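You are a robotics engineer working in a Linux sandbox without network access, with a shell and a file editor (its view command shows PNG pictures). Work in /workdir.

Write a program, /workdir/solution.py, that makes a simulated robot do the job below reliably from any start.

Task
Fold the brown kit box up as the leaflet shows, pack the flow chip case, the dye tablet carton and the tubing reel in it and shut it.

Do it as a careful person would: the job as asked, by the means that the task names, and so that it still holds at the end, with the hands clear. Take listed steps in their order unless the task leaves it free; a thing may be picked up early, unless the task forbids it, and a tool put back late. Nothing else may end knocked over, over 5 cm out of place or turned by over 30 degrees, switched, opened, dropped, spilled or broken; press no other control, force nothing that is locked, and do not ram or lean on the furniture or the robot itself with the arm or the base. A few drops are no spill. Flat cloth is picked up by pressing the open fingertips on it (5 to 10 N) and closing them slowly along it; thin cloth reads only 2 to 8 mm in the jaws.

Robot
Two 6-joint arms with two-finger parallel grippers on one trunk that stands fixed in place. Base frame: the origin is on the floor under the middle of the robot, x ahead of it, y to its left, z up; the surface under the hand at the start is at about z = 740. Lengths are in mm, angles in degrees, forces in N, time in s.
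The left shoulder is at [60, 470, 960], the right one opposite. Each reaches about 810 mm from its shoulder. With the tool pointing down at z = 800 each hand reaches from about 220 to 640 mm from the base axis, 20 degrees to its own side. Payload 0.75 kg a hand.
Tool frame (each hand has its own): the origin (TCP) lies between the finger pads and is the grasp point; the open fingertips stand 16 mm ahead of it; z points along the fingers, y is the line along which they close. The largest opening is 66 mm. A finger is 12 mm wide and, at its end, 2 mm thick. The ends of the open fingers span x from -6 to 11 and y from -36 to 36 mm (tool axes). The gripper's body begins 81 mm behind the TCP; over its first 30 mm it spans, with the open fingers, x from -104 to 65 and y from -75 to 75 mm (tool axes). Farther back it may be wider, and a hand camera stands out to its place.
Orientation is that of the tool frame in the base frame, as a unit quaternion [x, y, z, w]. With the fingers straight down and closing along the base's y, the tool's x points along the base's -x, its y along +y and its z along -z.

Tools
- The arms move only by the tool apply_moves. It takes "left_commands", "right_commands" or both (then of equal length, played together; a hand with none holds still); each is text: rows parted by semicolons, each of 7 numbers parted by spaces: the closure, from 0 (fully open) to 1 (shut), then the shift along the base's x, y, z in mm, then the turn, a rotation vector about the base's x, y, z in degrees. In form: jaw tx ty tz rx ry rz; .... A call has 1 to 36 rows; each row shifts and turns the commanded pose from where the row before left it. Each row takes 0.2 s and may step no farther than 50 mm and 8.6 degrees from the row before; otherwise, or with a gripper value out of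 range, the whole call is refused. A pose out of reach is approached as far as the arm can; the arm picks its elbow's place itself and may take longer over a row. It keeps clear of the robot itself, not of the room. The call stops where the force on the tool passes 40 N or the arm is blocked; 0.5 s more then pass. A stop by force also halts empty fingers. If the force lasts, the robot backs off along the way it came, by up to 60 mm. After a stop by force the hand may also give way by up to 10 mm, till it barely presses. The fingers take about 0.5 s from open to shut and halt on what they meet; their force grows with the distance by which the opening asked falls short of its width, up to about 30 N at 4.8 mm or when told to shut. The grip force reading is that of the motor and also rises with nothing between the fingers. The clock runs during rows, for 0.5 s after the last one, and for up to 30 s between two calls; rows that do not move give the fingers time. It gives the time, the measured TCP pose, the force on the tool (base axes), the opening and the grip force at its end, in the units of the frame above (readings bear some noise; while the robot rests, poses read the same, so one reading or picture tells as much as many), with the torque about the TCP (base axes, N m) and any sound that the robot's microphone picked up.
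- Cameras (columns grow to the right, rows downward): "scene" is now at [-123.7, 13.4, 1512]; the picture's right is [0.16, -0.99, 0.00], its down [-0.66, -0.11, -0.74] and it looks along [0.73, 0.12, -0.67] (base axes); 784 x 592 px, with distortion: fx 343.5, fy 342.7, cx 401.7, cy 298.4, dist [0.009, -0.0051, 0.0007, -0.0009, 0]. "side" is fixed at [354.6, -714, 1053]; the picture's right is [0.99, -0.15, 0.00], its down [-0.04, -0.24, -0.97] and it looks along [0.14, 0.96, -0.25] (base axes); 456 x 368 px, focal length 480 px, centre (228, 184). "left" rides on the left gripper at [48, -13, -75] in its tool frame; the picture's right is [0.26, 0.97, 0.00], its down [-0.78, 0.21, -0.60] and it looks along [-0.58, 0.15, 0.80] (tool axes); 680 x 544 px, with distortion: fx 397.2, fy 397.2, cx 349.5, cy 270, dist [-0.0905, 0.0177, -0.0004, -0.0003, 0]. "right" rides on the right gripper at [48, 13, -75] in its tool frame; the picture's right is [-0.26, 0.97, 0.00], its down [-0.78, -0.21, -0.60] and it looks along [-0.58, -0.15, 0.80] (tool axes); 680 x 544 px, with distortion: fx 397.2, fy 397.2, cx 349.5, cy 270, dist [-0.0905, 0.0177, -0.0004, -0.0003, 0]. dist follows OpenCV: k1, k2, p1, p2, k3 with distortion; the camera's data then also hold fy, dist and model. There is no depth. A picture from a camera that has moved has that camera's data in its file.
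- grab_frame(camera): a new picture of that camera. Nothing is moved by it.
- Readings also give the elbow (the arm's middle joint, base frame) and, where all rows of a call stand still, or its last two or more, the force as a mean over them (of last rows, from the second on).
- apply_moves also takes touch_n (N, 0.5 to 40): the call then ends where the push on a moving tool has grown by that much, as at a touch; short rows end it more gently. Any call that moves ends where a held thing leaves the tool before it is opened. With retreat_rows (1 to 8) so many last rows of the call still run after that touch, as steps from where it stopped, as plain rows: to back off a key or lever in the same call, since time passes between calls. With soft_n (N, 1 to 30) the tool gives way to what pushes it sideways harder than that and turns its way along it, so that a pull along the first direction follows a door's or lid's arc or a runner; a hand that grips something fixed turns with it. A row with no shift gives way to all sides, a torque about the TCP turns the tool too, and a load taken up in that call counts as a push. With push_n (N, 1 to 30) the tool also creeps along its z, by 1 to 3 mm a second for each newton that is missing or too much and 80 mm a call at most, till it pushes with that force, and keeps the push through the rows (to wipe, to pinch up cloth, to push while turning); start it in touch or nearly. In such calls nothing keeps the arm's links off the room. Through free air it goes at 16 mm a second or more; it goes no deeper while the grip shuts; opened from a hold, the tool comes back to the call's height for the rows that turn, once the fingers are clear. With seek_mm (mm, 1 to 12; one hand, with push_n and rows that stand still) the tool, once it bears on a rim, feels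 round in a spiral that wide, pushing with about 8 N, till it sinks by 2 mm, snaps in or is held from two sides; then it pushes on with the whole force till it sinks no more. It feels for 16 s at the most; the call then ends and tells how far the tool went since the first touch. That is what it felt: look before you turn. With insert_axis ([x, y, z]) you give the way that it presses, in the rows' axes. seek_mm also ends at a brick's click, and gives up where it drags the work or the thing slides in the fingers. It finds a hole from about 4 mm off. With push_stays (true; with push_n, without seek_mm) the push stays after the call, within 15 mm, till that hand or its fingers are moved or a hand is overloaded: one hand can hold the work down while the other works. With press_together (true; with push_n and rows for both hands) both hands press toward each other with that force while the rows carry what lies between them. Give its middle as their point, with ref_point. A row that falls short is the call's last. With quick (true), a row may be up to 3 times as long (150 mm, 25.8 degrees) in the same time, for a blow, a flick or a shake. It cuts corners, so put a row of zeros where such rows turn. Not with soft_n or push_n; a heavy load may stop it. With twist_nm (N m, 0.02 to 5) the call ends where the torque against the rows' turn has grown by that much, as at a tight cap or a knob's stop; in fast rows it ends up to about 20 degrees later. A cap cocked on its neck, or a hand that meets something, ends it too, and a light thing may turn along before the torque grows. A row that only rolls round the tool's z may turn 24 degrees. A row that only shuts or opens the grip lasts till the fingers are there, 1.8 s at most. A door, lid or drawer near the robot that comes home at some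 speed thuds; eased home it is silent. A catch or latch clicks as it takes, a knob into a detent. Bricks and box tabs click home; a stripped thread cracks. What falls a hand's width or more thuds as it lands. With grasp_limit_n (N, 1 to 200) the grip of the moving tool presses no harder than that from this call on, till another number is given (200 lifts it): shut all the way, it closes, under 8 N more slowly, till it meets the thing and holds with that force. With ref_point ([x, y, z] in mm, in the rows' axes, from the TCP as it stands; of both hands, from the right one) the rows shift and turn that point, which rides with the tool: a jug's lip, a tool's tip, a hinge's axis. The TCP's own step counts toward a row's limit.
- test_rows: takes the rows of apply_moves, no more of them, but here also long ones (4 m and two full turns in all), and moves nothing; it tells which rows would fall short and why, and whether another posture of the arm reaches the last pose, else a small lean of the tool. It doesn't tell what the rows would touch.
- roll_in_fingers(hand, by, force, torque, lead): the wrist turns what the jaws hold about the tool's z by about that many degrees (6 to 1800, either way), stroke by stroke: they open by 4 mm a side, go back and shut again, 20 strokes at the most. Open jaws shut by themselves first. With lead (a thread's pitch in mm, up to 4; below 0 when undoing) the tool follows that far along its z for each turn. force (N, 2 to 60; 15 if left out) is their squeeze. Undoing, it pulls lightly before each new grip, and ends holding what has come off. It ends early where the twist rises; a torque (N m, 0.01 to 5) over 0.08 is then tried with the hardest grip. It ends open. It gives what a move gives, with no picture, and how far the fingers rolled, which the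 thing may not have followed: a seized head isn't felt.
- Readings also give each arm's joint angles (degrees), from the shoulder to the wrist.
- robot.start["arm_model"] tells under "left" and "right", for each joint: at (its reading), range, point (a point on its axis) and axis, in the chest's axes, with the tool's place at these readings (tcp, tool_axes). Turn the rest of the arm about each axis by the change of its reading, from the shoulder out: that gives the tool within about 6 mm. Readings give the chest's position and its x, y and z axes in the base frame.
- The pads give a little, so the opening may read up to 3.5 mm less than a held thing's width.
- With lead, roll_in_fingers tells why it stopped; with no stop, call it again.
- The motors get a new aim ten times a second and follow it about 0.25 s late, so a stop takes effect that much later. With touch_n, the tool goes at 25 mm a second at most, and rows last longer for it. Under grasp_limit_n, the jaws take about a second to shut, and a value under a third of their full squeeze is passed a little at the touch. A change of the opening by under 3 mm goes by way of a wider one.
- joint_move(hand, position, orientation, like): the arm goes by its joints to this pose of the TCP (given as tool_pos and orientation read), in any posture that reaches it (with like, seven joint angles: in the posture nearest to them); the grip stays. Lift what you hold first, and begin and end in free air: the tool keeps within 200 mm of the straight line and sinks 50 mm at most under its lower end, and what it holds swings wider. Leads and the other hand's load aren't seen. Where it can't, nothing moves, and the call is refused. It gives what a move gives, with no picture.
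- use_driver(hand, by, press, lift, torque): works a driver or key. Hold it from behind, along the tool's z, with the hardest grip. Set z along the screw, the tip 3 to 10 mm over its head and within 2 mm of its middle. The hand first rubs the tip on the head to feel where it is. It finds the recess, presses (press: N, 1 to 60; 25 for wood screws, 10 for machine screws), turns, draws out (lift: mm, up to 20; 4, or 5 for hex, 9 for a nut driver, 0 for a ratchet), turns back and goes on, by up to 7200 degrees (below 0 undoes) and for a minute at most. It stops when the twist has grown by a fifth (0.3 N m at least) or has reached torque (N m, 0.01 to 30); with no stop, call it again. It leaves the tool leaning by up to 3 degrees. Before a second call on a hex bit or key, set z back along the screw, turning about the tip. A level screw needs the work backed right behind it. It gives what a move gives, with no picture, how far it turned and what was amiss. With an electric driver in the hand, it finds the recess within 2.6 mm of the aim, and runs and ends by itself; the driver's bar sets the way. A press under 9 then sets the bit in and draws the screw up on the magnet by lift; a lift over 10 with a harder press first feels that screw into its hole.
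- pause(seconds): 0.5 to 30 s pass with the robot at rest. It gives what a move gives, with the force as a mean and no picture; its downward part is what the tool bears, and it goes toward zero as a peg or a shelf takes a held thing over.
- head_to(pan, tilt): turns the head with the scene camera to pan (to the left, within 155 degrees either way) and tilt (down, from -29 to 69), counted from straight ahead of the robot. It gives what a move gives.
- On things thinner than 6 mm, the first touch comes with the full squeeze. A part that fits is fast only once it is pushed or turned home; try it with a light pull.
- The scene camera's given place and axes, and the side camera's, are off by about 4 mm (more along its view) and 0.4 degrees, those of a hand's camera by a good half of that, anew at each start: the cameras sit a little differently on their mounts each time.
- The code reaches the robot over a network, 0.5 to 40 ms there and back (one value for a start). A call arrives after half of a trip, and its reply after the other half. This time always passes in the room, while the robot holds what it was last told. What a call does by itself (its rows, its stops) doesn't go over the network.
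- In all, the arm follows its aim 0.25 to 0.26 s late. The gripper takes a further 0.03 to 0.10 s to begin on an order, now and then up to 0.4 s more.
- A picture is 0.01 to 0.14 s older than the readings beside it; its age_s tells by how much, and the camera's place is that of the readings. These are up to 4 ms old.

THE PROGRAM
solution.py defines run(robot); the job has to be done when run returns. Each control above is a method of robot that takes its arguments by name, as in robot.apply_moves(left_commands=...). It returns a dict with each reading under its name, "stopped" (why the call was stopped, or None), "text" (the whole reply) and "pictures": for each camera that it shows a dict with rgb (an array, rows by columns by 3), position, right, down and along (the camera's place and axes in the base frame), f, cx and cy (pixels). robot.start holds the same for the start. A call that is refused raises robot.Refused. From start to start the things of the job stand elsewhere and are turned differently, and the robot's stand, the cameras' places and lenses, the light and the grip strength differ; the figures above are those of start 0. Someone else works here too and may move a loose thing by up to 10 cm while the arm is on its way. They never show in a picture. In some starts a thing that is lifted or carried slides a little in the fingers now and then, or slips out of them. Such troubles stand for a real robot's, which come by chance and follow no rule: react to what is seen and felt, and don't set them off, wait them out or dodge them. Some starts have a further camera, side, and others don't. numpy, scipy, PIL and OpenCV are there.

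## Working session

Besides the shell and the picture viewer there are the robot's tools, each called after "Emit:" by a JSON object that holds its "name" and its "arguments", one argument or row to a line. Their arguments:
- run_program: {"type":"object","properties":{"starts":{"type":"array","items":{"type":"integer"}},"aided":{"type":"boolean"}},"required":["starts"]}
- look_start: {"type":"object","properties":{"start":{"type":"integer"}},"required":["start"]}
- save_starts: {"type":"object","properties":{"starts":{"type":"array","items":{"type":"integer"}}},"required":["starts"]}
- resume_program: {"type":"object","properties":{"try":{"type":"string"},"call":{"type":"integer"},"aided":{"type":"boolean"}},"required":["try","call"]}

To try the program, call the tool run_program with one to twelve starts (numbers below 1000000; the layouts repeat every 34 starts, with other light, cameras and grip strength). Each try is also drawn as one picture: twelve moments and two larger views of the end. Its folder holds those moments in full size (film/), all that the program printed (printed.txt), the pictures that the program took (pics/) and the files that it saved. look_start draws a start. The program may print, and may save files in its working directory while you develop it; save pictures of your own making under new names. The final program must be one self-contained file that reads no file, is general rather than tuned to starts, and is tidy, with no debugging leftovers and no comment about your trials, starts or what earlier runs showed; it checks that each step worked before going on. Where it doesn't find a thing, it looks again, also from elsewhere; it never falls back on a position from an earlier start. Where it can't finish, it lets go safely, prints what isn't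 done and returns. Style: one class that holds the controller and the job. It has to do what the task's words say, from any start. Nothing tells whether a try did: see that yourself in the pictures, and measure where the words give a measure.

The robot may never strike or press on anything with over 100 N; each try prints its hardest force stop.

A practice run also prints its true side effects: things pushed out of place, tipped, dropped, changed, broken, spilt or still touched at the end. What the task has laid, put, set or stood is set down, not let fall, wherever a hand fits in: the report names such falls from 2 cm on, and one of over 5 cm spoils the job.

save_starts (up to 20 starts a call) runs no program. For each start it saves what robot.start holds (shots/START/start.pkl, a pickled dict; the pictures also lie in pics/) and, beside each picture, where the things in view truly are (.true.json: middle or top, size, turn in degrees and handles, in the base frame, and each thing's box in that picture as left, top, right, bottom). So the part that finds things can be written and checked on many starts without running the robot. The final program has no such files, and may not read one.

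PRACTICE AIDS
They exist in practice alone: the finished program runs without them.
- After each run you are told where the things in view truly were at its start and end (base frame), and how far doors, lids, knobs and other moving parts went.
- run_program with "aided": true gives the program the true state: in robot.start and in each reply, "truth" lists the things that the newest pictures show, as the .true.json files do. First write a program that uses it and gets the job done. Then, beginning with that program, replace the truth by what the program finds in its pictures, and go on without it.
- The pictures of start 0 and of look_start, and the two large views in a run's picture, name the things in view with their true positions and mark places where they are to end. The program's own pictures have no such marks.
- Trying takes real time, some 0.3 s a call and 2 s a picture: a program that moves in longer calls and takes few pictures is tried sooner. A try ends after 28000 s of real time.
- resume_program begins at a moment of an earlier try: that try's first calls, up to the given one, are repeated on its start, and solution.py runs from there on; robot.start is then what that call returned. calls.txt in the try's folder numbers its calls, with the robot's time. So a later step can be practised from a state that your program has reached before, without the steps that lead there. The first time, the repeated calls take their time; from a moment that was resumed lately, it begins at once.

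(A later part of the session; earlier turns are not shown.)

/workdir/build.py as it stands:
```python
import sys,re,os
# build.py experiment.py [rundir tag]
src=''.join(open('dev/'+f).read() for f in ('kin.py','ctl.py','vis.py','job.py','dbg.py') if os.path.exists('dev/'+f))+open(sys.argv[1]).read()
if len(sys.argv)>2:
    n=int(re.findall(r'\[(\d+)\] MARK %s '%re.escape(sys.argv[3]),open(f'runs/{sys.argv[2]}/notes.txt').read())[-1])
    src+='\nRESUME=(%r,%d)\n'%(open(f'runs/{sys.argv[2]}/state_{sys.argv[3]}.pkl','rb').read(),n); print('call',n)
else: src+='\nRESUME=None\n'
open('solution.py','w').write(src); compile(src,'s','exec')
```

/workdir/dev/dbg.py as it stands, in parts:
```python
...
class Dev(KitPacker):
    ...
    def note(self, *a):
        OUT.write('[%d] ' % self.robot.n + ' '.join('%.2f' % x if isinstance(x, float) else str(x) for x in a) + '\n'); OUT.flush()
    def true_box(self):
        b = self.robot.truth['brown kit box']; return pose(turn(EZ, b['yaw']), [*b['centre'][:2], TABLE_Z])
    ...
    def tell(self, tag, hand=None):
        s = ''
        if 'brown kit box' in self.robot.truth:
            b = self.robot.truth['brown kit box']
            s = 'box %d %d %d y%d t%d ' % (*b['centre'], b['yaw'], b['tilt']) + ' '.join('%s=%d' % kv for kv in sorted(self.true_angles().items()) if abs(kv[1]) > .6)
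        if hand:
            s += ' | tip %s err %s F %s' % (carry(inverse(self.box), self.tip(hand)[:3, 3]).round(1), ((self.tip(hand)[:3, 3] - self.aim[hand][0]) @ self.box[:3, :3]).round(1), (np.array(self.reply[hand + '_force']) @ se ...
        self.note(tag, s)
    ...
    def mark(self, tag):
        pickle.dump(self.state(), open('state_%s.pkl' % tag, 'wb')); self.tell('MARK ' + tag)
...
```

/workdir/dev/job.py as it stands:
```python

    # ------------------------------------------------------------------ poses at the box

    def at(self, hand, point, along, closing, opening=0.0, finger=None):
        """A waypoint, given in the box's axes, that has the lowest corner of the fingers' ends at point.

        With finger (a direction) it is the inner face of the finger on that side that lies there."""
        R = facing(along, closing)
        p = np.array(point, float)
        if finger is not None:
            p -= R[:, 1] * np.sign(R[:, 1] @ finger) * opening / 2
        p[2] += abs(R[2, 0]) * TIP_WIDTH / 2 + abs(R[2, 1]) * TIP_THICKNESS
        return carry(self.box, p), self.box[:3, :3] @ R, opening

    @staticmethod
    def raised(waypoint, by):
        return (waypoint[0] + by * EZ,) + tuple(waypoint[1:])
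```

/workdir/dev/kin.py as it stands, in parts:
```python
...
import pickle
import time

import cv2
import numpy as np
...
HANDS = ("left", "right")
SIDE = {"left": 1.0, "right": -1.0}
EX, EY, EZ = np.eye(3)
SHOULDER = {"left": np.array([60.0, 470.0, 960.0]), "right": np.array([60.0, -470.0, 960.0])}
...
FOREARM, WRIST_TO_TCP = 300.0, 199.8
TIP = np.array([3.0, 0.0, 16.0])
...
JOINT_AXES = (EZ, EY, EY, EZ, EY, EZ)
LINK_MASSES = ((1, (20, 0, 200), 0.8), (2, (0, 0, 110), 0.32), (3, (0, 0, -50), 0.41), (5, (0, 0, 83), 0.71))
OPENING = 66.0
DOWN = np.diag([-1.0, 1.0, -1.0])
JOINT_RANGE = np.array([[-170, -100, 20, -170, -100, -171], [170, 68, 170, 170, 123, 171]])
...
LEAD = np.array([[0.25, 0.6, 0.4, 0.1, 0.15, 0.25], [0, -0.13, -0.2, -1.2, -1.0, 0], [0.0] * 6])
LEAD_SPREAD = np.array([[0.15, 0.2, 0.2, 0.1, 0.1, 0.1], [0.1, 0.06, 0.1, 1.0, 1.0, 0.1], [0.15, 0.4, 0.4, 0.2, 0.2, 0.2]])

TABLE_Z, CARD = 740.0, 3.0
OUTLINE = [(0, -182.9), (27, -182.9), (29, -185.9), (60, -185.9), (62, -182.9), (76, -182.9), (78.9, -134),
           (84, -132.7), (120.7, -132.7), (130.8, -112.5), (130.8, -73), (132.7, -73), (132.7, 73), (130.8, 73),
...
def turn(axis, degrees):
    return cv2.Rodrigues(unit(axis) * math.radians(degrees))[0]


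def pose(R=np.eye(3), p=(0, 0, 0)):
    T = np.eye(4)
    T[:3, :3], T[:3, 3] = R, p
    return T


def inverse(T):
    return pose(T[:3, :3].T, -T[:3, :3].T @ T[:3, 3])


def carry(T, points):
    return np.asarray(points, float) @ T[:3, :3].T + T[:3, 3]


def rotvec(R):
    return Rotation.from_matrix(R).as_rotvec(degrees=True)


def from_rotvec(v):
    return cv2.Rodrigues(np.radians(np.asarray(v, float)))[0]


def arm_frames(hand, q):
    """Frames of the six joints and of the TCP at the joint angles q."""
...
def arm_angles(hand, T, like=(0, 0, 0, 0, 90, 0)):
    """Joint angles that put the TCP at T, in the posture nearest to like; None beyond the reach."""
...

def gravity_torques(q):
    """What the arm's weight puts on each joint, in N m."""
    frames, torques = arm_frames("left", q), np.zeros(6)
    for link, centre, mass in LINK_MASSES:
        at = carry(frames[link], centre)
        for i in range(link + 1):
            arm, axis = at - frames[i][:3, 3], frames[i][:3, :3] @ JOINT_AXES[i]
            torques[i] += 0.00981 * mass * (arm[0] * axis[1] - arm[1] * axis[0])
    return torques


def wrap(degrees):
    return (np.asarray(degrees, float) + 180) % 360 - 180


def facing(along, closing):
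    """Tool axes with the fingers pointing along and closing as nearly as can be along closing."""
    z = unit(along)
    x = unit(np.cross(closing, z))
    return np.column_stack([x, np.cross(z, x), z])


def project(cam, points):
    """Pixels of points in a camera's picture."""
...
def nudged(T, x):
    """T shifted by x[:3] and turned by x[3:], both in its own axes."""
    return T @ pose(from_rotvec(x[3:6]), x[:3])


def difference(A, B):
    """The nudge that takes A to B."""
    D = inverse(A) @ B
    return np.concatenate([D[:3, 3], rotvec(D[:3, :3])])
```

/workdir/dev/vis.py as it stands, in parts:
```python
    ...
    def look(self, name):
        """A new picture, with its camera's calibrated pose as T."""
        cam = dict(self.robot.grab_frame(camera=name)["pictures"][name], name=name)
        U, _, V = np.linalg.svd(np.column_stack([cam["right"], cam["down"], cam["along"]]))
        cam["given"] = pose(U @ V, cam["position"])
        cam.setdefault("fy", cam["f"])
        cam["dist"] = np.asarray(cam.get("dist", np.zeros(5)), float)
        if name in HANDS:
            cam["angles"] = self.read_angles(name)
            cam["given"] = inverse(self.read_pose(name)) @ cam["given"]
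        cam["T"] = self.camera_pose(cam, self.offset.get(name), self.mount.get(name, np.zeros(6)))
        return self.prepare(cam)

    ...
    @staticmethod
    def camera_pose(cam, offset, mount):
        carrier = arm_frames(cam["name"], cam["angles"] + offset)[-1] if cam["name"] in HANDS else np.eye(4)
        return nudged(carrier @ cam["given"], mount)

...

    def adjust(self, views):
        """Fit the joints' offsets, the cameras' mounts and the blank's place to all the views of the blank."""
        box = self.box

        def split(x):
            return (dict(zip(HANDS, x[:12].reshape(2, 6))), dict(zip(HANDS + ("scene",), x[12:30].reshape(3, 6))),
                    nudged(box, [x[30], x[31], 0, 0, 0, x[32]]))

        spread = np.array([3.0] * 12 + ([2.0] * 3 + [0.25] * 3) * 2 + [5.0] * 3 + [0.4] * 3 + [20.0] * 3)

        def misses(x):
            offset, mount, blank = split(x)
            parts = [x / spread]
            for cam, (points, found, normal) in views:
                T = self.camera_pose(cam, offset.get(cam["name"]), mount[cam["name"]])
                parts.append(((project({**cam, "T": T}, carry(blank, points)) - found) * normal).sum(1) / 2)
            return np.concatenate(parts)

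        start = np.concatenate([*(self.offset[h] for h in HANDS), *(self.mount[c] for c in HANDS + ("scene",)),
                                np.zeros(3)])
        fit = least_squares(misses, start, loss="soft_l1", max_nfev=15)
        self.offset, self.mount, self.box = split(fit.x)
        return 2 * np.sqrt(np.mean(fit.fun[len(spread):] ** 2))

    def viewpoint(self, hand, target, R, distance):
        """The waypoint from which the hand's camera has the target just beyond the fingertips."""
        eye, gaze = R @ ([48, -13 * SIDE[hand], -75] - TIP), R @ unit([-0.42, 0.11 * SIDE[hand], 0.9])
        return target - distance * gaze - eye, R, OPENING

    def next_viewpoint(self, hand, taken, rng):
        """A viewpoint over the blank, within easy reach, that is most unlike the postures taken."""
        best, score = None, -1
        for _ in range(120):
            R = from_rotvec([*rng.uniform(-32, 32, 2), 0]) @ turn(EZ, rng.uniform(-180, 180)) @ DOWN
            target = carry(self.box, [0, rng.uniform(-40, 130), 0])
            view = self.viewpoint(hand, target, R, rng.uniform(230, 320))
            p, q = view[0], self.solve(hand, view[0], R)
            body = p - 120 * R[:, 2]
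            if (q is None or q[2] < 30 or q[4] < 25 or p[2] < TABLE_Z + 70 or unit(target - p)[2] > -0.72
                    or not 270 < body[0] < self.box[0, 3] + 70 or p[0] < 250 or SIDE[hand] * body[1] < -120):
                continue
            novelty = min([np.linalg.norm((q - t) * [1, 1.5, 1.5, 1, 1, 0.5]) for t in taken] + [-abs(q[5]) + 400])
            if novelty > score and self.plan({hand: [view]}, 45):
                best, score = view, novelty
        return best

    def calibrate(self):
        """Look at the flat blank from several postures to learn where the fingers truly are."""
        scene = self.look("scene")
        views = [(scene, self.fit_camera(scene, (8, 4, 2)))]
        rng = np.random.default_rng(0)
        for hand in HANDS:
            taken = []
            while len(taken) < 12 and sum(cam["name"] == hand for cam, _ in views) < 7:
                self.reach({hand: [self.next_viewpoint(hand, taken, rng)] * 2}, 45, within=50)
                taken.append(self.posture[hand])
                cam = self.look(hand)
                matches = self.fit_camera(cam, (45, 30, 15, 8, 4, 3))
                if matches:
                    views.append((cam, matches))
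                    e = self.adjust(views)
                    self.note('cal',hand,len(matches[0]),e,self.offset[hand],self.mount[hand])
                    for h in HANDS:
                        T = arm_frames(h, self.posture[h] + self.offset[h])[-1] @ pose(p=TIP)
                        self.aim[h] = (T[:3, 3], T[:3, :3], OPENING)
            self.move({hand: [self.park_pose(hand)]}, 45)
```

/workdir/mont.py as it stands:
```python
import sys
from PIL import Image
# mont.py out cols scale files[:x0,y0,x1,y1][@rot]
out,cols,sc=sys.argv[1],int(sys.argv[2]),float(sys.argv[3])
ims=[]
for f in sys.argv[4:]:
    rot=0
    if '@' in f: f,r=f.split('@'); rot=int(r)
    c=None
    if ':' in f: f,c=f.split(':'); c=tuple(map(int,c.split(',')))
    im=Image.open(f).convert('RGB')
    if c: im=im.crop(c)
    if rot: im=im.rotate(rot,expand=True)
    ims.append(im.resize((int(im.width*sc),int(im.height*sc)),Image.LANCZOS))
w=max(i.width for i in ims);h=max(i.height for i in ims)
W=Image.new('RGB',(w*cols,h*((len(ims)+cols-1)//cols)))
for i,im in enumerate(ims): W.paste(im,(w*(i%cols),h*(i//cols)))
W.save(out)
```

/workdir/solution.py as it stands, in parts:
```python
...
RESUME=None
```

```bash
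cd /workdir; python3 - <<'E'
s=open('dev/kin.py').read()
s=s.replace("import time\n","import time\nfrom collections import namedtuple\n")
s=s.replace("\nTABLE_Z, CARD","""STIFFNESS = np.array([1.7, 5.3, 4.0, 1.4, 1.4, 0.3])  # N m per degree

# A waypoint: the point between the fingers' ends, the tool's axes, the opening and the force to exert.
Way = namedtuple("Way", "p R opening force", defaults=(OPENING, np.zeros(3)))

TABLE_Z, CARD""")
s=s.replace('''def gravity_torques(q):
    """What the arm's weight puts on each joint, in N m."""
    frames, torques = arm_frames("left", q), np.zeros(6)
    for link, centre, mass in LINK_MASSES:
        at = carry(frames[link], centre)
        for i in range(link + 1):
            arm, axis = at - frames[i][:3, 3], frames[i][:3, :3] @ JOINT_AXES[i]
            torques[i] += 0.00981 * mass * (arm[0] * axis[1] - arm[1] * axis[0])
    return torques
''','''def joint_torques(q, force=np.zeros(3)):
    """The torques, in N m, that the arm's weight and that a force at the fingers' ends put on the joints."""
    frames = np.array(arm_frames("left", q))
    axes = np.einsum("nij,nj->ni", frames[:6, :3, :3], JOINT_AXES)

    def of(link, point, load):
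        return np.cross(axes, carry(frames[link], point) - frames[:6, :3, 3]) @ load * (np.arange(6) <= link) / 1000

    return sum(of(link, centre, -9.81 * mass * EZ) for link, centre, mass in LINK_MASSES), of(6, TIP, force)
''')
open('dev/kin.py','w').write(s)
E
cat > dev/ctl.py <<'E'


class KitPacker:
    """Controller of the two arms, and the job."""

    def __init__(self, robot):
        self.robot = robot
        self.reply = robot.start
        self.offset = {h: np.zeros(6) for h in HANDS}
        self.stand = {h: np.eye(4) for h in HANDS}
        self.mount = {h: np.zeros(6) for h in HANDS + ("scene",)}
        self.lead = {h: LEAD.copy() for h in HANDS}
        self.lags = {h: [] for h in HANDS}
        self.command, self.aim, self.posture, self.way, self.trim = {}, {}, {}, {}, {}
        for hand in HANDS:
            self.take_over(hand, self.reply[hand + "_opening"])
        self.box = np.eye(4)

    # ------------------------------------------------------------------ arms

    def read_pose(self, hand):
        return pose(Rotation.from_quat(self.reply[hand + "_orientation"]).as_matrix(), self.reply[hand + "_tool_pos"])

    def read_angles(self, hand):
        s = -SIDE[hand]
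        told = np.delete(self.reply[hand + "_joint angles"], 2) * [s, 1, 1, s, 1, s]
        finer = arm_angles(hand, self.read_pose(hand), told)
        return finer if finer is not None and np.abs(finer - told).max() < 2 else told

    def tip(self, hand, q=None):
        """The calibrated frame midway between the ends of the fingers."""
        q = self.read_angles(hand) if q is None else q
        return self.stand[hand] @ arm_frames(hand, q + self.offset[hand])[-1] @ pose(p=TIP)

    def take_over(self, hand, opening):
        """Go on from where the hand is."""
        T = self.tip(hand)
        self.command[hand], self.posture[hand] = self.read_pose(hand), self.read_angles(hand)
        self.aim[hand] = Way(T[:3, 3], T[:3, :3], opening)
        self.way[hand], self.trim[hand] = np.zeros(6), np.zeros(6)

    def solve(self, hand, way, like=None):
        """Motor angles for a waypoint, or None."""
        like = (0, 0, 0, 0, 90, 0) if like is None else like + self.offset[hand]
        q = arm_angles(hand, inverse(self.stand[hand]) @ pose(way.R, way.p - way.R @ TIP), like)
        if q is None:
            return None
        q = q - self.offset[hand]
        return q if np.all(q > JOINT_RANGE[0]) and np.all(q < JOINT_RANGE[1]) else None

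    @staticmethod
    def flatten(hand, way):
        """A waypoint as numbers to blend; its axes become a lean and a twist counted from the arm's heading."""
        axis = np.cross(-EZ, way.R[:, 2])
        lean = axis * math.degrees(math.atan2(np.linalg.norm(axis), -way.R[2, 2])) / max(np.linalg.norm(axis), 1e-9)
        upright = from_rotvec(-lean) @ way.R @ DOWN
        wrist = way.p - way.R @ (TIP + WRIST_TO_TCP * EZ) - SHOULDER[hand]
        heading = math.degrees(math.atan2(wrist[1], wrist[0]))
        twist = heading + wrap(math.degrees(math.atan2(upright[1, 0], upright[0, 0])) - heading)
        return np.array([*way.p, lean[0], lean[1], twist, way.opening, *way.force])

    def rows(self, paths, pace):
        """Cut the hands' paths into rows of at most pace mm that are played together."""
        rows = {h: [] for h in paths}
        for k in range(max(map(len, paths.values()))):
            ends, count = {}, 1
            for hand, path in paths.items():
                whole = [self.aim[hand]] + list(path)
                a, b = ends[hand] = [self.flatten(hand, whole[min(i, len(path))]) for i in (k, k + 1)]
                count = max(count, np.linalg.norm((b - a)[:3]) / pace, abs(b - a)[6] / 22,
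                            np.linalg.norm((b - a)[3:6]) / min(7.0, 1 + pace / 2), np.linalg.norm((b - a)[7:]) / 6)
            for hand, (a, b) in ends.items():
                for x in np.linspace(a, b, math.ceil(count - 1e-6) + 1)[1:]:
                    rows[hand].append(Way(x[:3], from_rotvec([x[3], x[4], 0]) @ turn(EZ, x[5]) @ DOWN, x[6], x[7:]))
        return rows

    def plan(self, paths, pace=30):
        """The commanded poses for these paths, or None if the arms cannot follow them.

        Each motor is aimed beyond its goal by what friction, the arm's weight and the force asked take up."""
        plans = {}
        for hand, rows in self.rows(paths, pace).items():
            q, sense, plans[hand] = self.posture[hand], self.way[hand], []
            for way in rows:
                goal = self.solve(hand, way, q)
                if goal is None or np.abs(goal - q).max() > 25:
                    return None
                goal = goal + self.trim[hand]
                q, sense = goal, np.clip(sense + (goal - q) / 0.05, -1, 1)
                weight, push = joint_torques(q, way.force)
                lead = (self.lead[hand] * [0.8 * sense, weight, np.ones(6)]).sum(0) + push / STIFFNESS
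                plans[hand].append((arm_frames(hand, q + lead)[-1], way, q, sense))
        return plans

    def move(self, paths, pace=30, **options):
        """Lead the hands through their waypoints."""
        plans = self.plan(paths, pace)
        if plans is None:
            raise RuntimeError(f"no reach to {[np.round(path[-1].p).tolist() for path in paths.values()]}")
        for first in range(0, max(map(len, plans.values())), 36):
            texts = {}
            for hand, plan in plans.items():
                lines = []
                for T, way, q, sense in plan[first:first + 36]:
                    before = self.command[hand]
                    shift, spin = T[:3, 3] - before[:3, 3], rotvec(T[:3, :3] @ before[:3, :3].T)
                    shift *= 49.9 / max(np.linalg.norm(shift), 49.9)
                    spin *= 8.5 / max(np.linalg.norm(spin), 8.5)
                    row = np.round([1 - np.clip(way.opening, 0, OPENING) / OPENING, *shift, *spin], 3)
                    lines.append(" ".join(f"{v:.3f}" for v in row))
                    self.command[hand] = pose(from_rotvec(row[4:]) @ before[:3, :3], before[:3, 3] + row[1:4])
                    self.aim[hand], self.posture[hand], self.way[hand] = way, q, sense
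                texts[hand + "_commands"] = "; ".join(lines)
            self.reply = self.robot.apply_moves(**texts, **options)
            if self.reply["stopped"] or "out of reach" in self.reply["text"]:
                for hand in plans:
                    self.take_over(hand, self.aim[hand].opening)
                raise RuntimeError("a move ended early: " + (self.reply["stopped"] or " ".join(
                    line for line in self.reply["text"].splitlines() if "out of reach" in line)))

    def learn_lag(self, hand):
        """Refit the lead to what the motors, at rest in free air, have lagged behind their commands."""
        q, before = self.read_angles(hand), self.lead[hand].copy()
        causes = [self.way[hand], joint_torques(q)[0], np.ones(6)]
        self.lags[hand].append(causes + [arm_angles(hand, self.command[hand], q) - q])
        seen = np.array(self.lags[hand][-40:])
        for i in range(6):
            A, prior = seen[:, :3, i], np.diag((0.2 / LEAD_SPREAD[:, i]) ** 2)
            self.lead[hand][:, i] = np.linalg.solve(A.T @ A + prior, A.T @ seen[:, 3, i] + prior @ LEAD[:, i])
        self.lead[hand][0] = np.maximum(self.lead[hand][0], 0)
        change = ((before - self.lead[hand]) * causes).sum(0)
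        self.trim[hand], self.posture[hand] = self.trim[hand] + change, self.posture[hand] + change

    def settle(self, hands, within=1.0, tries=3):
        """Trim the commands till the hands are where they are meant to be."""
        for _ in range(tries):
            off = [h for h in hands if np.linalg.norm(self.tip(h)[:3, 3] - self.aim[h].p) > within]
            if not off:
                return
            for hand in off:
                miss = self.posture[hand] - self.trim[hand] - self.read_angles(hand)
                self.trim[hand] = np.clip(self.trim[hand] + 0.85 * miss, -2.5, 2.5)
            self.move({h: [self.aim[h]] for h in off})

    def reach(self, paths, pace=30, within=1.0):
        """Move through free air and come to rest exactly."""
        for hand in paths:
            self.trim[hand] = np.zeros(6)
        self.move({h: list(path) + [path[-1]] for h, path in paths.items()}, pace)
        for hand in paths:
            self.learn_lag(hand)
        self.settle(list(paths), within)

    def park_pose(self, hand):
        return Way(np.array([370.0, SIDE[hand] * 420, 1000]), DOWN)

    def anchor(self, hand):
        """Give the hand, in free air, an absolute command, so that later rows count from a known pose."""
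        T = arm_frames(hand, self.posture[hand])[-1]
        self.reply = self.robot.joint_move(hand=hand, position=T[:3, 3].tolist(),
                                           orientation=Rotation.from_matrix(T[:3, :3]).as_quat().tolist())
        self.command[hand], self.way[hand] = T, np.zeros(6)
E
python3 - <<'E'
s=open('dev/vis.py').read()
s=s.replace("self.camera_pose(cam, self.offset.get(name), self.mount.get(name, np.zeros(6)))","self.camera_pose(cam, self.offset, self.stand, self.mount)")
s=s.replace('''    def camera_pose(cam, offset, mount):
        carrier = arm_frames(cam["name"], cam["angles"] + offset)[-1] if cam["name"] in HANDS else np.eye(4)
        return nudged(carrier @ cam["given"], mount)''','''    def camera_pose(cam, offset, stand, mount):
        name = cam["name"]
        carrier = stand[name] @ arm_frames(name, cam["angles"] + offset[name])[-1] if name in HANDS else np.eye(4)
        return nudged(carrier @ cam["given"], mount.get(name, np.zeros(6)))''')
i=s.index('    def adjust');j=s.index('    def viewpoint')
s=s[:i]+'''    def adjust(self, views, errors, box):
        """Fit the arms' and cameras' errors and the blank's place, counted from box, to the views of the blank."""

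        def split(x):
            stand = {h: pose(from_rotvec([*e[3:], 0]), SHOULDER[h] + e[:3]) @ pose(p=-SHOULDER[h])
                     for h, e in zip(HANDS, x[12:22].reshape(2, 5))}
            return (dict(zip(HANDS, x[:12].reshape(2, 6))), stand,
                    dict(zip(HANDS + ("scene",), x[22:40].reshape(3, 6))), nudged(box, [*x[40:43], 0, 0, x[43]]))

        def misses(x):
            offset, stand, mount, blank = split(x)
            parts = [x / ERROR_SPREAD]
            for cam, (points, found, normal) in views:
                T = self.camera_pose(cam, offset, stand, mount)
                parts.append(((project({**cam, "T": T}, carry(blank, points)) - found) * normal).sum(1) / 1.5)
            return np.concatenate(parts)

        fit = least_squares(misses, errors, method="lm", max_nfev=6 * len(errors))
        self.offset, self.stand, self.mount, self.box = split(fit.x)
        for hand in HANDS:
            T = self.tip(hand, self.posture[hand] - self.trim[hand])
            self.aim[hand] = Way(T[:3, 3], T[:3, :3])
        self.residual = 1.5 * np.sqrt(np.mean(fit.fun[len(errors):] ** 2))
        return fit.x

'''+s[j:]
s=s.replace("return target - distance * gaze - eye, R, OPENING","return Way(target - distance * gaze - eye, R)")
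s=s.replace("view[0], self.solve(hand, view[0], R)","view.p, self.solve(hand, view)")
s=s.replace("rng = np.random.default_rng(0)","rng, errors, box = np.random.default_rng(0), 0 * ERROR_SPREAD, self.box")
i=s.index('                    e = self.adjust');j=s.index('            self.move({hand: [self.park')
s=s[:i]+"                    errors = self.adjust(views, errors, box)\n"+s[j:]
open('dev/vis.py','w').write(s)
s=open('dev/kin.py').read()
s=s.replace("\n# A waypoint","""# Likely errors of the joints' readings, the arms' stands, the three cameras' mounts and the blank's place.
ERROR_SPREAD = np.array([3.0] * 12 + [3.0, 3.0, 0.7, 0.2, 0.2] * 2 + ([2.0] * 3 + [0.25] * 3) * 2
                        + [5.0] * 3 + [0.4] * 3 + [20.0, 20.0, 3.0, 5.0])

# A waypoint""")
open('dev/kin.py','w').write(s)
s=open('dev/job.py').read()
s=s.replace("return carry(self.box, p), self.box[:3, :3] @ R, opening","return Way(carry(self.box, p), self.box[:3, :3] @ R, opening, self.box[:3, :3] @ force)").replace("def at(self, hand, point, along, closing, opening=0.0, finger=None)","def at(self, point, along, closing, opening=0.0, finger=None, force=(0, 0, 0))").replace("return (waypoint[0] + by * EZ,) + tuple(waypoint[1:])","return Way(waypoint.p + by * EZ, waypoint.R, waypoint.opening)")
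open('dev/job.py','w').write(s)
E
cat > e3.py <<'E'
def setup(d):
    d.box=d.true_box()
    d.move({h:[d.park_pose(h)] for h in HANDS},45)
    for h in HANDS: d.anchor(h)
    d.reply=d.robot.head_to(pan=0,tilt=55)
    d.calibrate()
    d.note(difference(d.true_box(),d.box),d.residual,d.mount)
    d.look('scene'); d.mark('cal')
tn=lambda a: math.tan(math.radians(a)); sn=lambda a: math.sin(math.radians(a)); cs=lambda a: math.cos(math.radians(a))
def experiment(d):
    if not RESUME: setup(d)
    # A: friction lift of the far side
    H=lambda f:d.at((-45,35,3),(-tn(15),-tn(35),-1),(1,0,0),force=(0,0,-f))
    W=lambda u,z,f=(0,0,0): d.at((u,-45,z),(tn(10),tn(35),-1),(-1,0,0),50,finger=(-1,0,0),force=f)
    d.reach({'right':[d.raised(H(0),100),d.raised(H(0),8)]}); d.tell('above','right')
    d.move({'right':[H(0)]},4); d.tell('touch','right')
    d.move({'right':[H(15)]},4); d.tell('hold','right')
    d.reach({'left':[W(-138,100),W(-138,6)]}); d.tell('above','left')
    d.look('side')
    d.move({'left':[W(-138,-1),W(-138,-1,(0,0,-2))]},3); d.tell('down','left')
    d.move({'left':[W(-132.7,-1,(0,0,-2)),W(-132.7,-1,(6,0,-1))]},3); d.tell('in','left')
    d.look('left'); d.look('side')
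    for a in (3,6,10,15,20,30,40,50):
        d.move({'left':[W(-81.5-51.2*cs(a),51.2*sn(a)-1,(6*cs(a),0,-3*sn(a)))]},3); d.tell('a%d'%a,'left')
    d.look('left');d.look('side')
    d.move({'left':[W(-150,45)]},8); d.tell('off','left')
    d.reply=d.robot.pause(seconds=3); d.tell('wait')
    d.move({'left':[W(-150,120),d.park_pose('left')],'right':[H(0),d.raised(H(0),100)]},30); d.look('scene'); d.mark('A')
    # B: pinch on the near side
    def P(a,op,f,dz=0,span=60):
        y=np.array([cs(a),0,sn(a)]); R=facing(np.cross(EY,y),y)
        return Way(carry(d.box,np.array([74,20,3+dz])+y*span/2),d.box[:3,:3]@R,op,np.array([0,0,-f]))
    d.reach({'right':[P(-2.3,64,0,60,64),P(-2.3,64,0,6,64)]}); d.tell('above','right')
    d.move({'right':[P(-2.3,64,0,0,64),P(-2.3,64,10,0,64)]},3); d.tell('press','right')
    d.move({'right':[P(-2.3,45,10,0,59)]*5},3,grasp_limit_n=6); d.tell('shut','right'); d.note(d.reply['right_opening'],d.reply['right_finger_force'])
    d.look('right'); d.look('side')
    for a in (5,10,20,30,40,50):
        d.move({'right':[P(a,45,10,0,59-a/20)]},3); d.tell('b%d'%a,'right'); d.note(d.reply['right_opening'])
    d.look('right'); d.look('side')
    d.move({'right':[P(50,66,10,0,66),P(50,66,0,0,66),P(50,66,0,40,66)]},5); d.tell('off','right')
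    d.reply=d.robot.pause(seconds=3); d.look('side'); d.mark('B')
E
sed -n '1,/^tn=/p' e3.py >> dev/dbg.py; sed -i '1,/^tn=/d' e3.py; python3 build.py e3.py
```

```text
(no output)
```

Emit:
{"name": "run_program", "arguments": {
  "starts": [2],
  "aided": true
}}

```text
start 2: the program ran to its end; ended at 5 s after 5 calls; force stops 0; side effects: none; picture: runs/009_start2/film.png
truly, at the start (base frame, mm): brown kit box middle [409.0, 7.0, 741.0], turned -174.0 degrees; flow chip case middle [539.0, 295.0, 749.0], turned 75.0 degrees; brown kit box inside top [409.0, 6.0, 743.0], turned -174.0 degrees; dye tablet carton middle [351.0, 259.0, 749.0], turned 76.0 degrees; tubing reel middle [324.0, -370.0, 749.0], turned -8.0 degrees; brown kit box right back ear middle [312.0, -105.0, 741.0], turned to 0.0 degrees (shut 90.0, open 0.0); brown kit box right lid wing middle [333.0, -204.0, 741.0], turned to 0.0 degrees (shut 90.0, open 0.0); brown kit box back wall middle [419.0, -95.0, 741.0], turned to -0.0 degrees (shut 90.0, open 0.0); brown kit box lid middle [429.0, -191.0, 741.0], turned to 0.0 degrees (shut 90.0, open 0.0); brown kit box right side middle [302.0, -4.0, 741.0], turned to -0.0 degrees (shut 90.0, open 0.0); brown kit box inner wall middle [393.0, 166.0, 741.0], turned to -0.0 degrees (shut 90.0, open 0.0); brown kit box lid flap middle [438.0, -283.0, 741.0], turned to 0.0 degrees (shut 90.0, open 0.0); brown kit box wall top middle [395.0, 138.0, 741.0], turned to -0.0 degrees (shut 90.0, open 0.0); brown kit box left back ear middle [525.0, -83.0, 741.0], turned to 0.0 degrees (shut 90.0, open 0.0); brown kit box left lid wing middle [525.0, -185.0, 741.0], turned to 0.0 degrees (shut 90.0, open 0.0); brown kit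 box front wall middle [398.0, 109.0, 741.0], turned to -0.0 degrees (shut 90.0, open 0.0)
truly, at the end (base frame, mm): brown kit box middle [409.0, 7.0, 741.0], turned -174.0 degrees; flow chip case middle [539.0, 295.0, 749.0], turned 75.0 degrees; brown kit box inside top [409.0, 6.0, 743.0], turned -174.0 degrees; dye tablet carton middle [351.0, 259.0, 749.0], turned 76.0 degrees; tubing reel middle [324.0, -370.0, 749.0], turned -8.0 degrees; brown kit box lid flap middle [438.0, -283.0, 741.0], turned to 0.0 degrees (shut 90.0, open 0.0); brown kit box right lid wing middle [333.0, -204.0, 741.0], turned to 0.0 degrees (shut 90.0, open 0.0); brown kit box lid middle [429.0, -191.0, 741.0], turned to 0.0 degrees (shut 90.0, open 0.0); brown kit box inner wall middle [393.0, 166.0, 741.0], turned to -0.0 degrees (shut 90.0, open 0.0); brown kit box left lid wing middle [525.0, -185.0, 741.0], turned to 0.0 degrees (shut 90.0, open 0.0); brown kit box wall top middle [395.0, 138.0, 741.0], turned to -0.0 degrees (shut 90.0, open 0.0); brown kit box front wall middle [398.0, 109.0, 741.0], turned to -0.0 degrees (shut 90.0, open 0.0); brown kit box right back ear middle [312.0, -105.0, 741.0], turned to 0.0 degrees (shut 90.0, open 0.0); brown kit box left front ear middle [505.0, 120.0, 741.0], turned to -0.0 degrees (shut 90.0, open 0.0); brown kit box back wall middle [419.0, -95.0, 741.0], turned to -0.0 degrees (shut 90.0, open 0.0); brown kit box right front ear middle [292.0, 98.0, 741.0], turned to -0.0 degrees (shut 90.0, open 0.0)
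truly, parts that move: brown kit box right back ear turns from 90 (shut) to 0 (open) degrees: 0 at the start, 0 to 0 on the way, 0 at the end; brown kit box right lid wing turns from 90 (shut) to 0 (open) degrees: 0 at the start, 0 to 0 on the way, 0 at the end; brown kit box back wall turns from 90 (shut) to 0 (open) degrees: -0 at the start, -0 to -0 on the way, -0 at the end; brown kit box lid turns from 90 (shut) to 0 (open) degrees: 0 at the start, 0 to 0 on the way, 0 at the end; brown kit box right side turns from 90 (shut) to 0 (open) degrees: -0 at the start, -0 to -0 on the way, -0 at the end; brown kit box inner wall turns from 90 (shut) to 0 (open) degrees: -0 at the start, -0 to -0 on the way, -0 at the end; brown kit box lid flap turns from 90 (shut) to 0 (open) degrees: 0 at the start, 0 to 0 on the way, 0 at the end; brown kit box wall top turns from 90 (shut) to 0 (open) degrees: -0 at the start, -0 to -0 on the way, -0 at the end
EXCEPTION
```

```bash
cd /workdir; R=$(ls -d runs/* | tail -1); cat $R/notes.txt | tr -s ' '; tail -1 $R/calls.txt; python3 mont.py pics/a.png 4 0.6 $(ls $R/pics/*.png | tail -10)
```

```text
[5] ution.py", line 439, in calibrate
 scene = self.look("scene")
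 File "solution.py", line 512, in look
 self.shots.append(dict({k: v for k, v in cam.items() if not (isinstance(v, np.ndarray) and v.size > 100)}, n=self.robot.n, state=self.state(), reply={k: v for k, v in self.reply.items() if k != 'pictures'}, truth={k: self.robot.truth[k] for k in self.robot.fresh}))
 ~~~~~~~~~~^^
 File "solution.py", line 509, in state
 return pickle.loads(pickle.dumps({k: v for k, v in self.__dict__.items() if k not in ('robot', 'shots', 'reply')}))
 ~~~~~~~~~~~~^^^^^^^^^^^^^^^^^^^^^^^^^^^^^^^^^^^^^^^^^^^^^^^^^^^^^^^^^^^^^^^^^^^^^^^^^^^^^^^^^^
_pickle.PicklingError: Can't pickle <class '<run_path>.Way'>: import of module '<run_path>' failed

5 4.7 s grab_frame
```

```bash
cd /workdir && ls && cat build.py && cat dev/kin.py
```

```text
build.py
dev
e3.py
exp1.py
exp2.py
fit.pkl
geo.py
half.py
mont.py
ov.py
pics
runs
shots
solution.py
start0
t1.py
t2.py
t3.py
t4.py
t5.py
t6.py
t7.py
t8.py
t9.py
import sys,re,os
# build.py experiment.py [rundir tag]
src=''.join(open('dev/'+f).read() for f in ('kin.py','ctl.py','vis.py','job.py','dbg.py') if os.path.exists('dev/'+f))+open(sys.argv[1]).read()
if len(sys.argv)>2:
    n=int(re.findall(r'\[(\d+)\] MARK %s '%re.escape(sys.argv[3]),open(f'runs/{sys.argv[2]}/notes.txt').read())[-1])
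    src+='\nRESUME=(%r,%d)\n'%(open(f'runs/{sys.argv[2]}/state_{sys.argv[3]}.pkl','rb').read(),n); print('call',n)
else: src+='\nRESUME=None\n'
open('solution.py','w').write(src); compile(src,'s','exec')
import math
import pickle
import time
from collections import namedtuple

import cv2
import numpy as np
from scipy.optimize import least_squares
from scipy.spatial.transform import Rotation

HANDS = ("left", "right")
SIDE = {"left": 1.0, "right": -1.0}
EX, EY, EZ = np.eye(3)
SHOULDER = {"left": np.array([60.0, 470.0, 960.0]), "right": np.array([60.0, -470.0, 960.0])}
UPPER_ARM = np.array([59.55, 0.0, 300.0])
FOREARM, WRIST_TO_TCP = 300.0, 199.8
TIP = np.array([3.0, 0.0, 16.0])
TIP_WIDTH, TIP_THICKNESS = 9.5, 2.0
JOINT_AXES = (EZ, EY, EY, EZ, EY, EZ)
LINK_MASSES = ((1, (20, 0, 200), 0.8), (2, (0, 0, 110), 0.32), (3, (0, 0, -50), 0.41), (5, (0, 0, 83), 0.71))
OPENING = 66.0
DOWN = np.diag([-1.0, 1.0, -1.0])
JOINT_RANGE = np.array([[-170, -100, 20, -170, -100, -171], [170, 68, 170, 170, 123, 171]])
# How far each motor lags, in degrees: against its way, per N m of weight, and at all times.
LEAD = np.array([[0.25, 0.6, 0.4, 0.1, 0.15, 0.25], [0, -0.13, -0.2, -1.2, -1.0, 0], [0.0] * 6])
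LEAD_SPREAD = np.array([[0.15, 0.2, 0.2, 0.1, 0.1, 0.1], [0.1, 0.06, 0.1, 1.0, 1.0, 0.1], [0.15, 0.4, 0.4, 0.2, 0.2, 0.2]])
STIFFNESS = np.array([1.7, 5.3, 4.0, 1.4, 1.4, 0.3])  # N m per degree
# Likely errors of the joints' readings, the arms' stands, the three cameras' mounts and the blank's place.
ERROR_SPREAD = np.array([3.0] * 12 + [3.0, 3.0, 0.7, 0.2, 0.2] * 2 + ([2.0] * 3 + [0.25] * 3) * 2
                        + [5.0] * 3 + [0.4] * 3 + [20.0, 20.0, 3.0, 5.0])

# A waypoint: the point between the fingers' ends, the tool's axes, the opening and the force to exert.
Way = namedtuple("Way", "p R opening force", defaults=(OPENING, np.zeros(3)))

TABLE_Z, CARD = 740.0, 3.0
OUTLINE = [(0, -182.9), (27, -182.9), (29, -185.9), (60, -185.9), (62, -182.9), (76, -182.9), (78.9, -134),
           (84, -132.7), (120.7, -132.7), (130.8, -112.5), (130.8, -73), (132.7, -73), (132.7, 73), (130.8, 73),
           (130.8, 112.6), (120.7, 132.8), (84, 132.8), (78.3, 134.2), (92.9, 140.6), (106.4, 156.1),
           (120.2, 181.8), (120.2, 248.5), (78.9, 264.8), (79, 270.5), (72.8, 270.7), (60.6, 314.7), (0, 314.7)]
OUTLINE = np.array(OUTLINE + [(-u, v) for u, v in OUTLINE[-2:0:-1]], float)


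def unit(v):
    v = np.asarray(v, float)
    return v / np.linalg.norm(v)


def turn(axis, degrees):
    return cv2.Rodrigues(unit(axis) * math.radians(degrees))[0]


def pose(R=np.eye(3), p=(0, 0, 0)):
    T = np.eye(4)
    T[:3, :3], T[:3, 3] = R, p
    return T


def inverse(T):
    return pose(T[:3, :3].T, -T[:3, :3].T @ T[:3, 3])


def carry(T, points):
    return np.asarray(points, float) @ T[:3, :3].T + T[:3, 3]


def rotvec(R):
    return Rotation.from_matrix(R).as_rotvec(degrees=True)


def from_rotvec(v):
    return cv2.Rodrigues(np.radians(np.asarray(v, float)))[0]


def arm_frames(hand, q):
    """Frames of the six joints and of the TCP at the joint angles q."""
    frames, T = [], pose(p=SHOULDER[hand])
    for axis, offset, angle in zip(JOINT_AXES, (0 * EZ, 0 * EZ, UPPER_ARM, FOREARM * EZ, 0 * EZ, 0 * EZ), q):
        T = T @ pose(turn(axis, angle), offset)
        frames.append(T)
    return frames + [T @ pose(p=WRIST_TO_TCP * EZ)]


def arm_angles(hand, T, like=(0, 0, 0, 0, 90, 0)):
    """Joint angles that put the TCP at T, in the posture nearest to like; None beyond the reach."""
    w = T[:3, 3] - WRIST_TO_TCP * T[:3, 2] - SHOULDER[hand]
    upper, far = np.linalg.norm(UPPER_ARM), np.linalg.norm(w)
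    c = (far ** 2 - upper ** 2 - FOREARM ** 2) / (2 * upper * FOREARM)
    if abs(c) > 1:
        return None
    bend, crook = math.acos(c), math.atan2(UPPER_ARM[0], UPPER_ARM[2])
    lean = math.atan2(math.hypot(w[0], w[1]), w[2]) - math.atan2(FOREARM * math.sin(bend), upper + FOREARM * c)
    q = np.degrees([math.atan2(w[1], w[0]), lean - crook, bend + crook])
    M = (turn(EZ, q[0]) @ turn(EY, q[1] + q[2])).T @ T[:3, :3]
    wrist = np.degrees([math.atan2(M[1, 2], M[0, 2]), math.acos(np.clip(M[2, 2], -1, 1)),
                        math.atan2(M[2, 1], -M[2, 0])])
    flipped = wrap(wrist * [1, -1, 1] + [180, 0, 180])
    return np.concatenate([q, min(wrist, flipped, key=lambda a: np.abs(a[:2] - like[3:5]) @ [1, 2])])


def joint_torques(q, force=np.zeros(3)):
    """The torques, in N m, that the arm's weight and that a force at the fingers' ends put on the joints."""
    frames = np.array(arm_frames("left", q))
    axes = np.einsum("nij,nj->ni", frames[:6, :3, :3], JOINT_AXES)

    def of(link, point, load):
        return np.cross(axes, carry(frames[link], point) - frames[:6, :3, 3]) @ load * (np.arange(6) <= link) / 1000

    return sum(of(link, centre, -9.81 * mass * EZ) for link, centre, mass in LINK_MASSES), of(6, TIP, force)


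def wrap(degrees):
    return (np.asarray(degrees, float) + 180) % 360 - 180


def facing(along, closing):
    """Tool axes with the fingers pointing along and closing as nearly as can be along closing."""
    z = unit(along)
    x = unit(np.cross(closing, z))
    return np.column_stack([x, np.cross(z, x), z])


def project(cam, points):
    """Pixels of points in a camera's picture."""
    P = carry(inverse(cam["T"]), points)
    depth = np.maximum(P[..., 2], 1e-3)
    x, y = np.clip(P[..., 0] / depth, -1.6, 1.6), np.clip(P[..., 1] / depth, -1.6, 1.6)
    k1, k2, p1, p2, _ = cam["dist"]
    r = x * x + y * y
    g = 1 + k1 * r + k2 * r * r
    u = x * g + 2 * p1 * x * y + p2 * (r + 2 * x * x)
    v = y * g + p1 * (r + 2 * y * y) + 2 * p2 * x * y
    return np.stack([cam["f"] * u + cam["cx"], cam["fy"] * v + cam["cy"]], -1)


def on_level(cam, pixels, z):
    """Where the rays through these pixels meet the level plane at the height z."""
    K = np.array([[cam["f"], 0, cam["cx"]], [0, cam["fy"], cam["cy"]], [0, 0, 1]])
    xy = cv2.undistortPoints(np.asarray(pixels, float).reshape(-1, 1, 2), K, cam["dist"]).reshape(-1, 2)
    rays = np.column_stack([xy, np.ones(len(xy))]) @ cam["T"][:3, :3].T
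    return cam["T"][:3, 3] + rays * ((z - cam["T"][2, 3]) / rays[:, 2:])


def nudged(T, x):
    """T shifted by x[:3] and turned by x[3:], both in its own axes."""
    return T @ pose(from_rotvec(x[3:6]), x[:3])


def difference(A, B):
    """The nudge that takes A to B."""
    D = inverse(A) @ B
    return np.concatenate([D[:3, 3], rotvec(D[:3, :3])])
```

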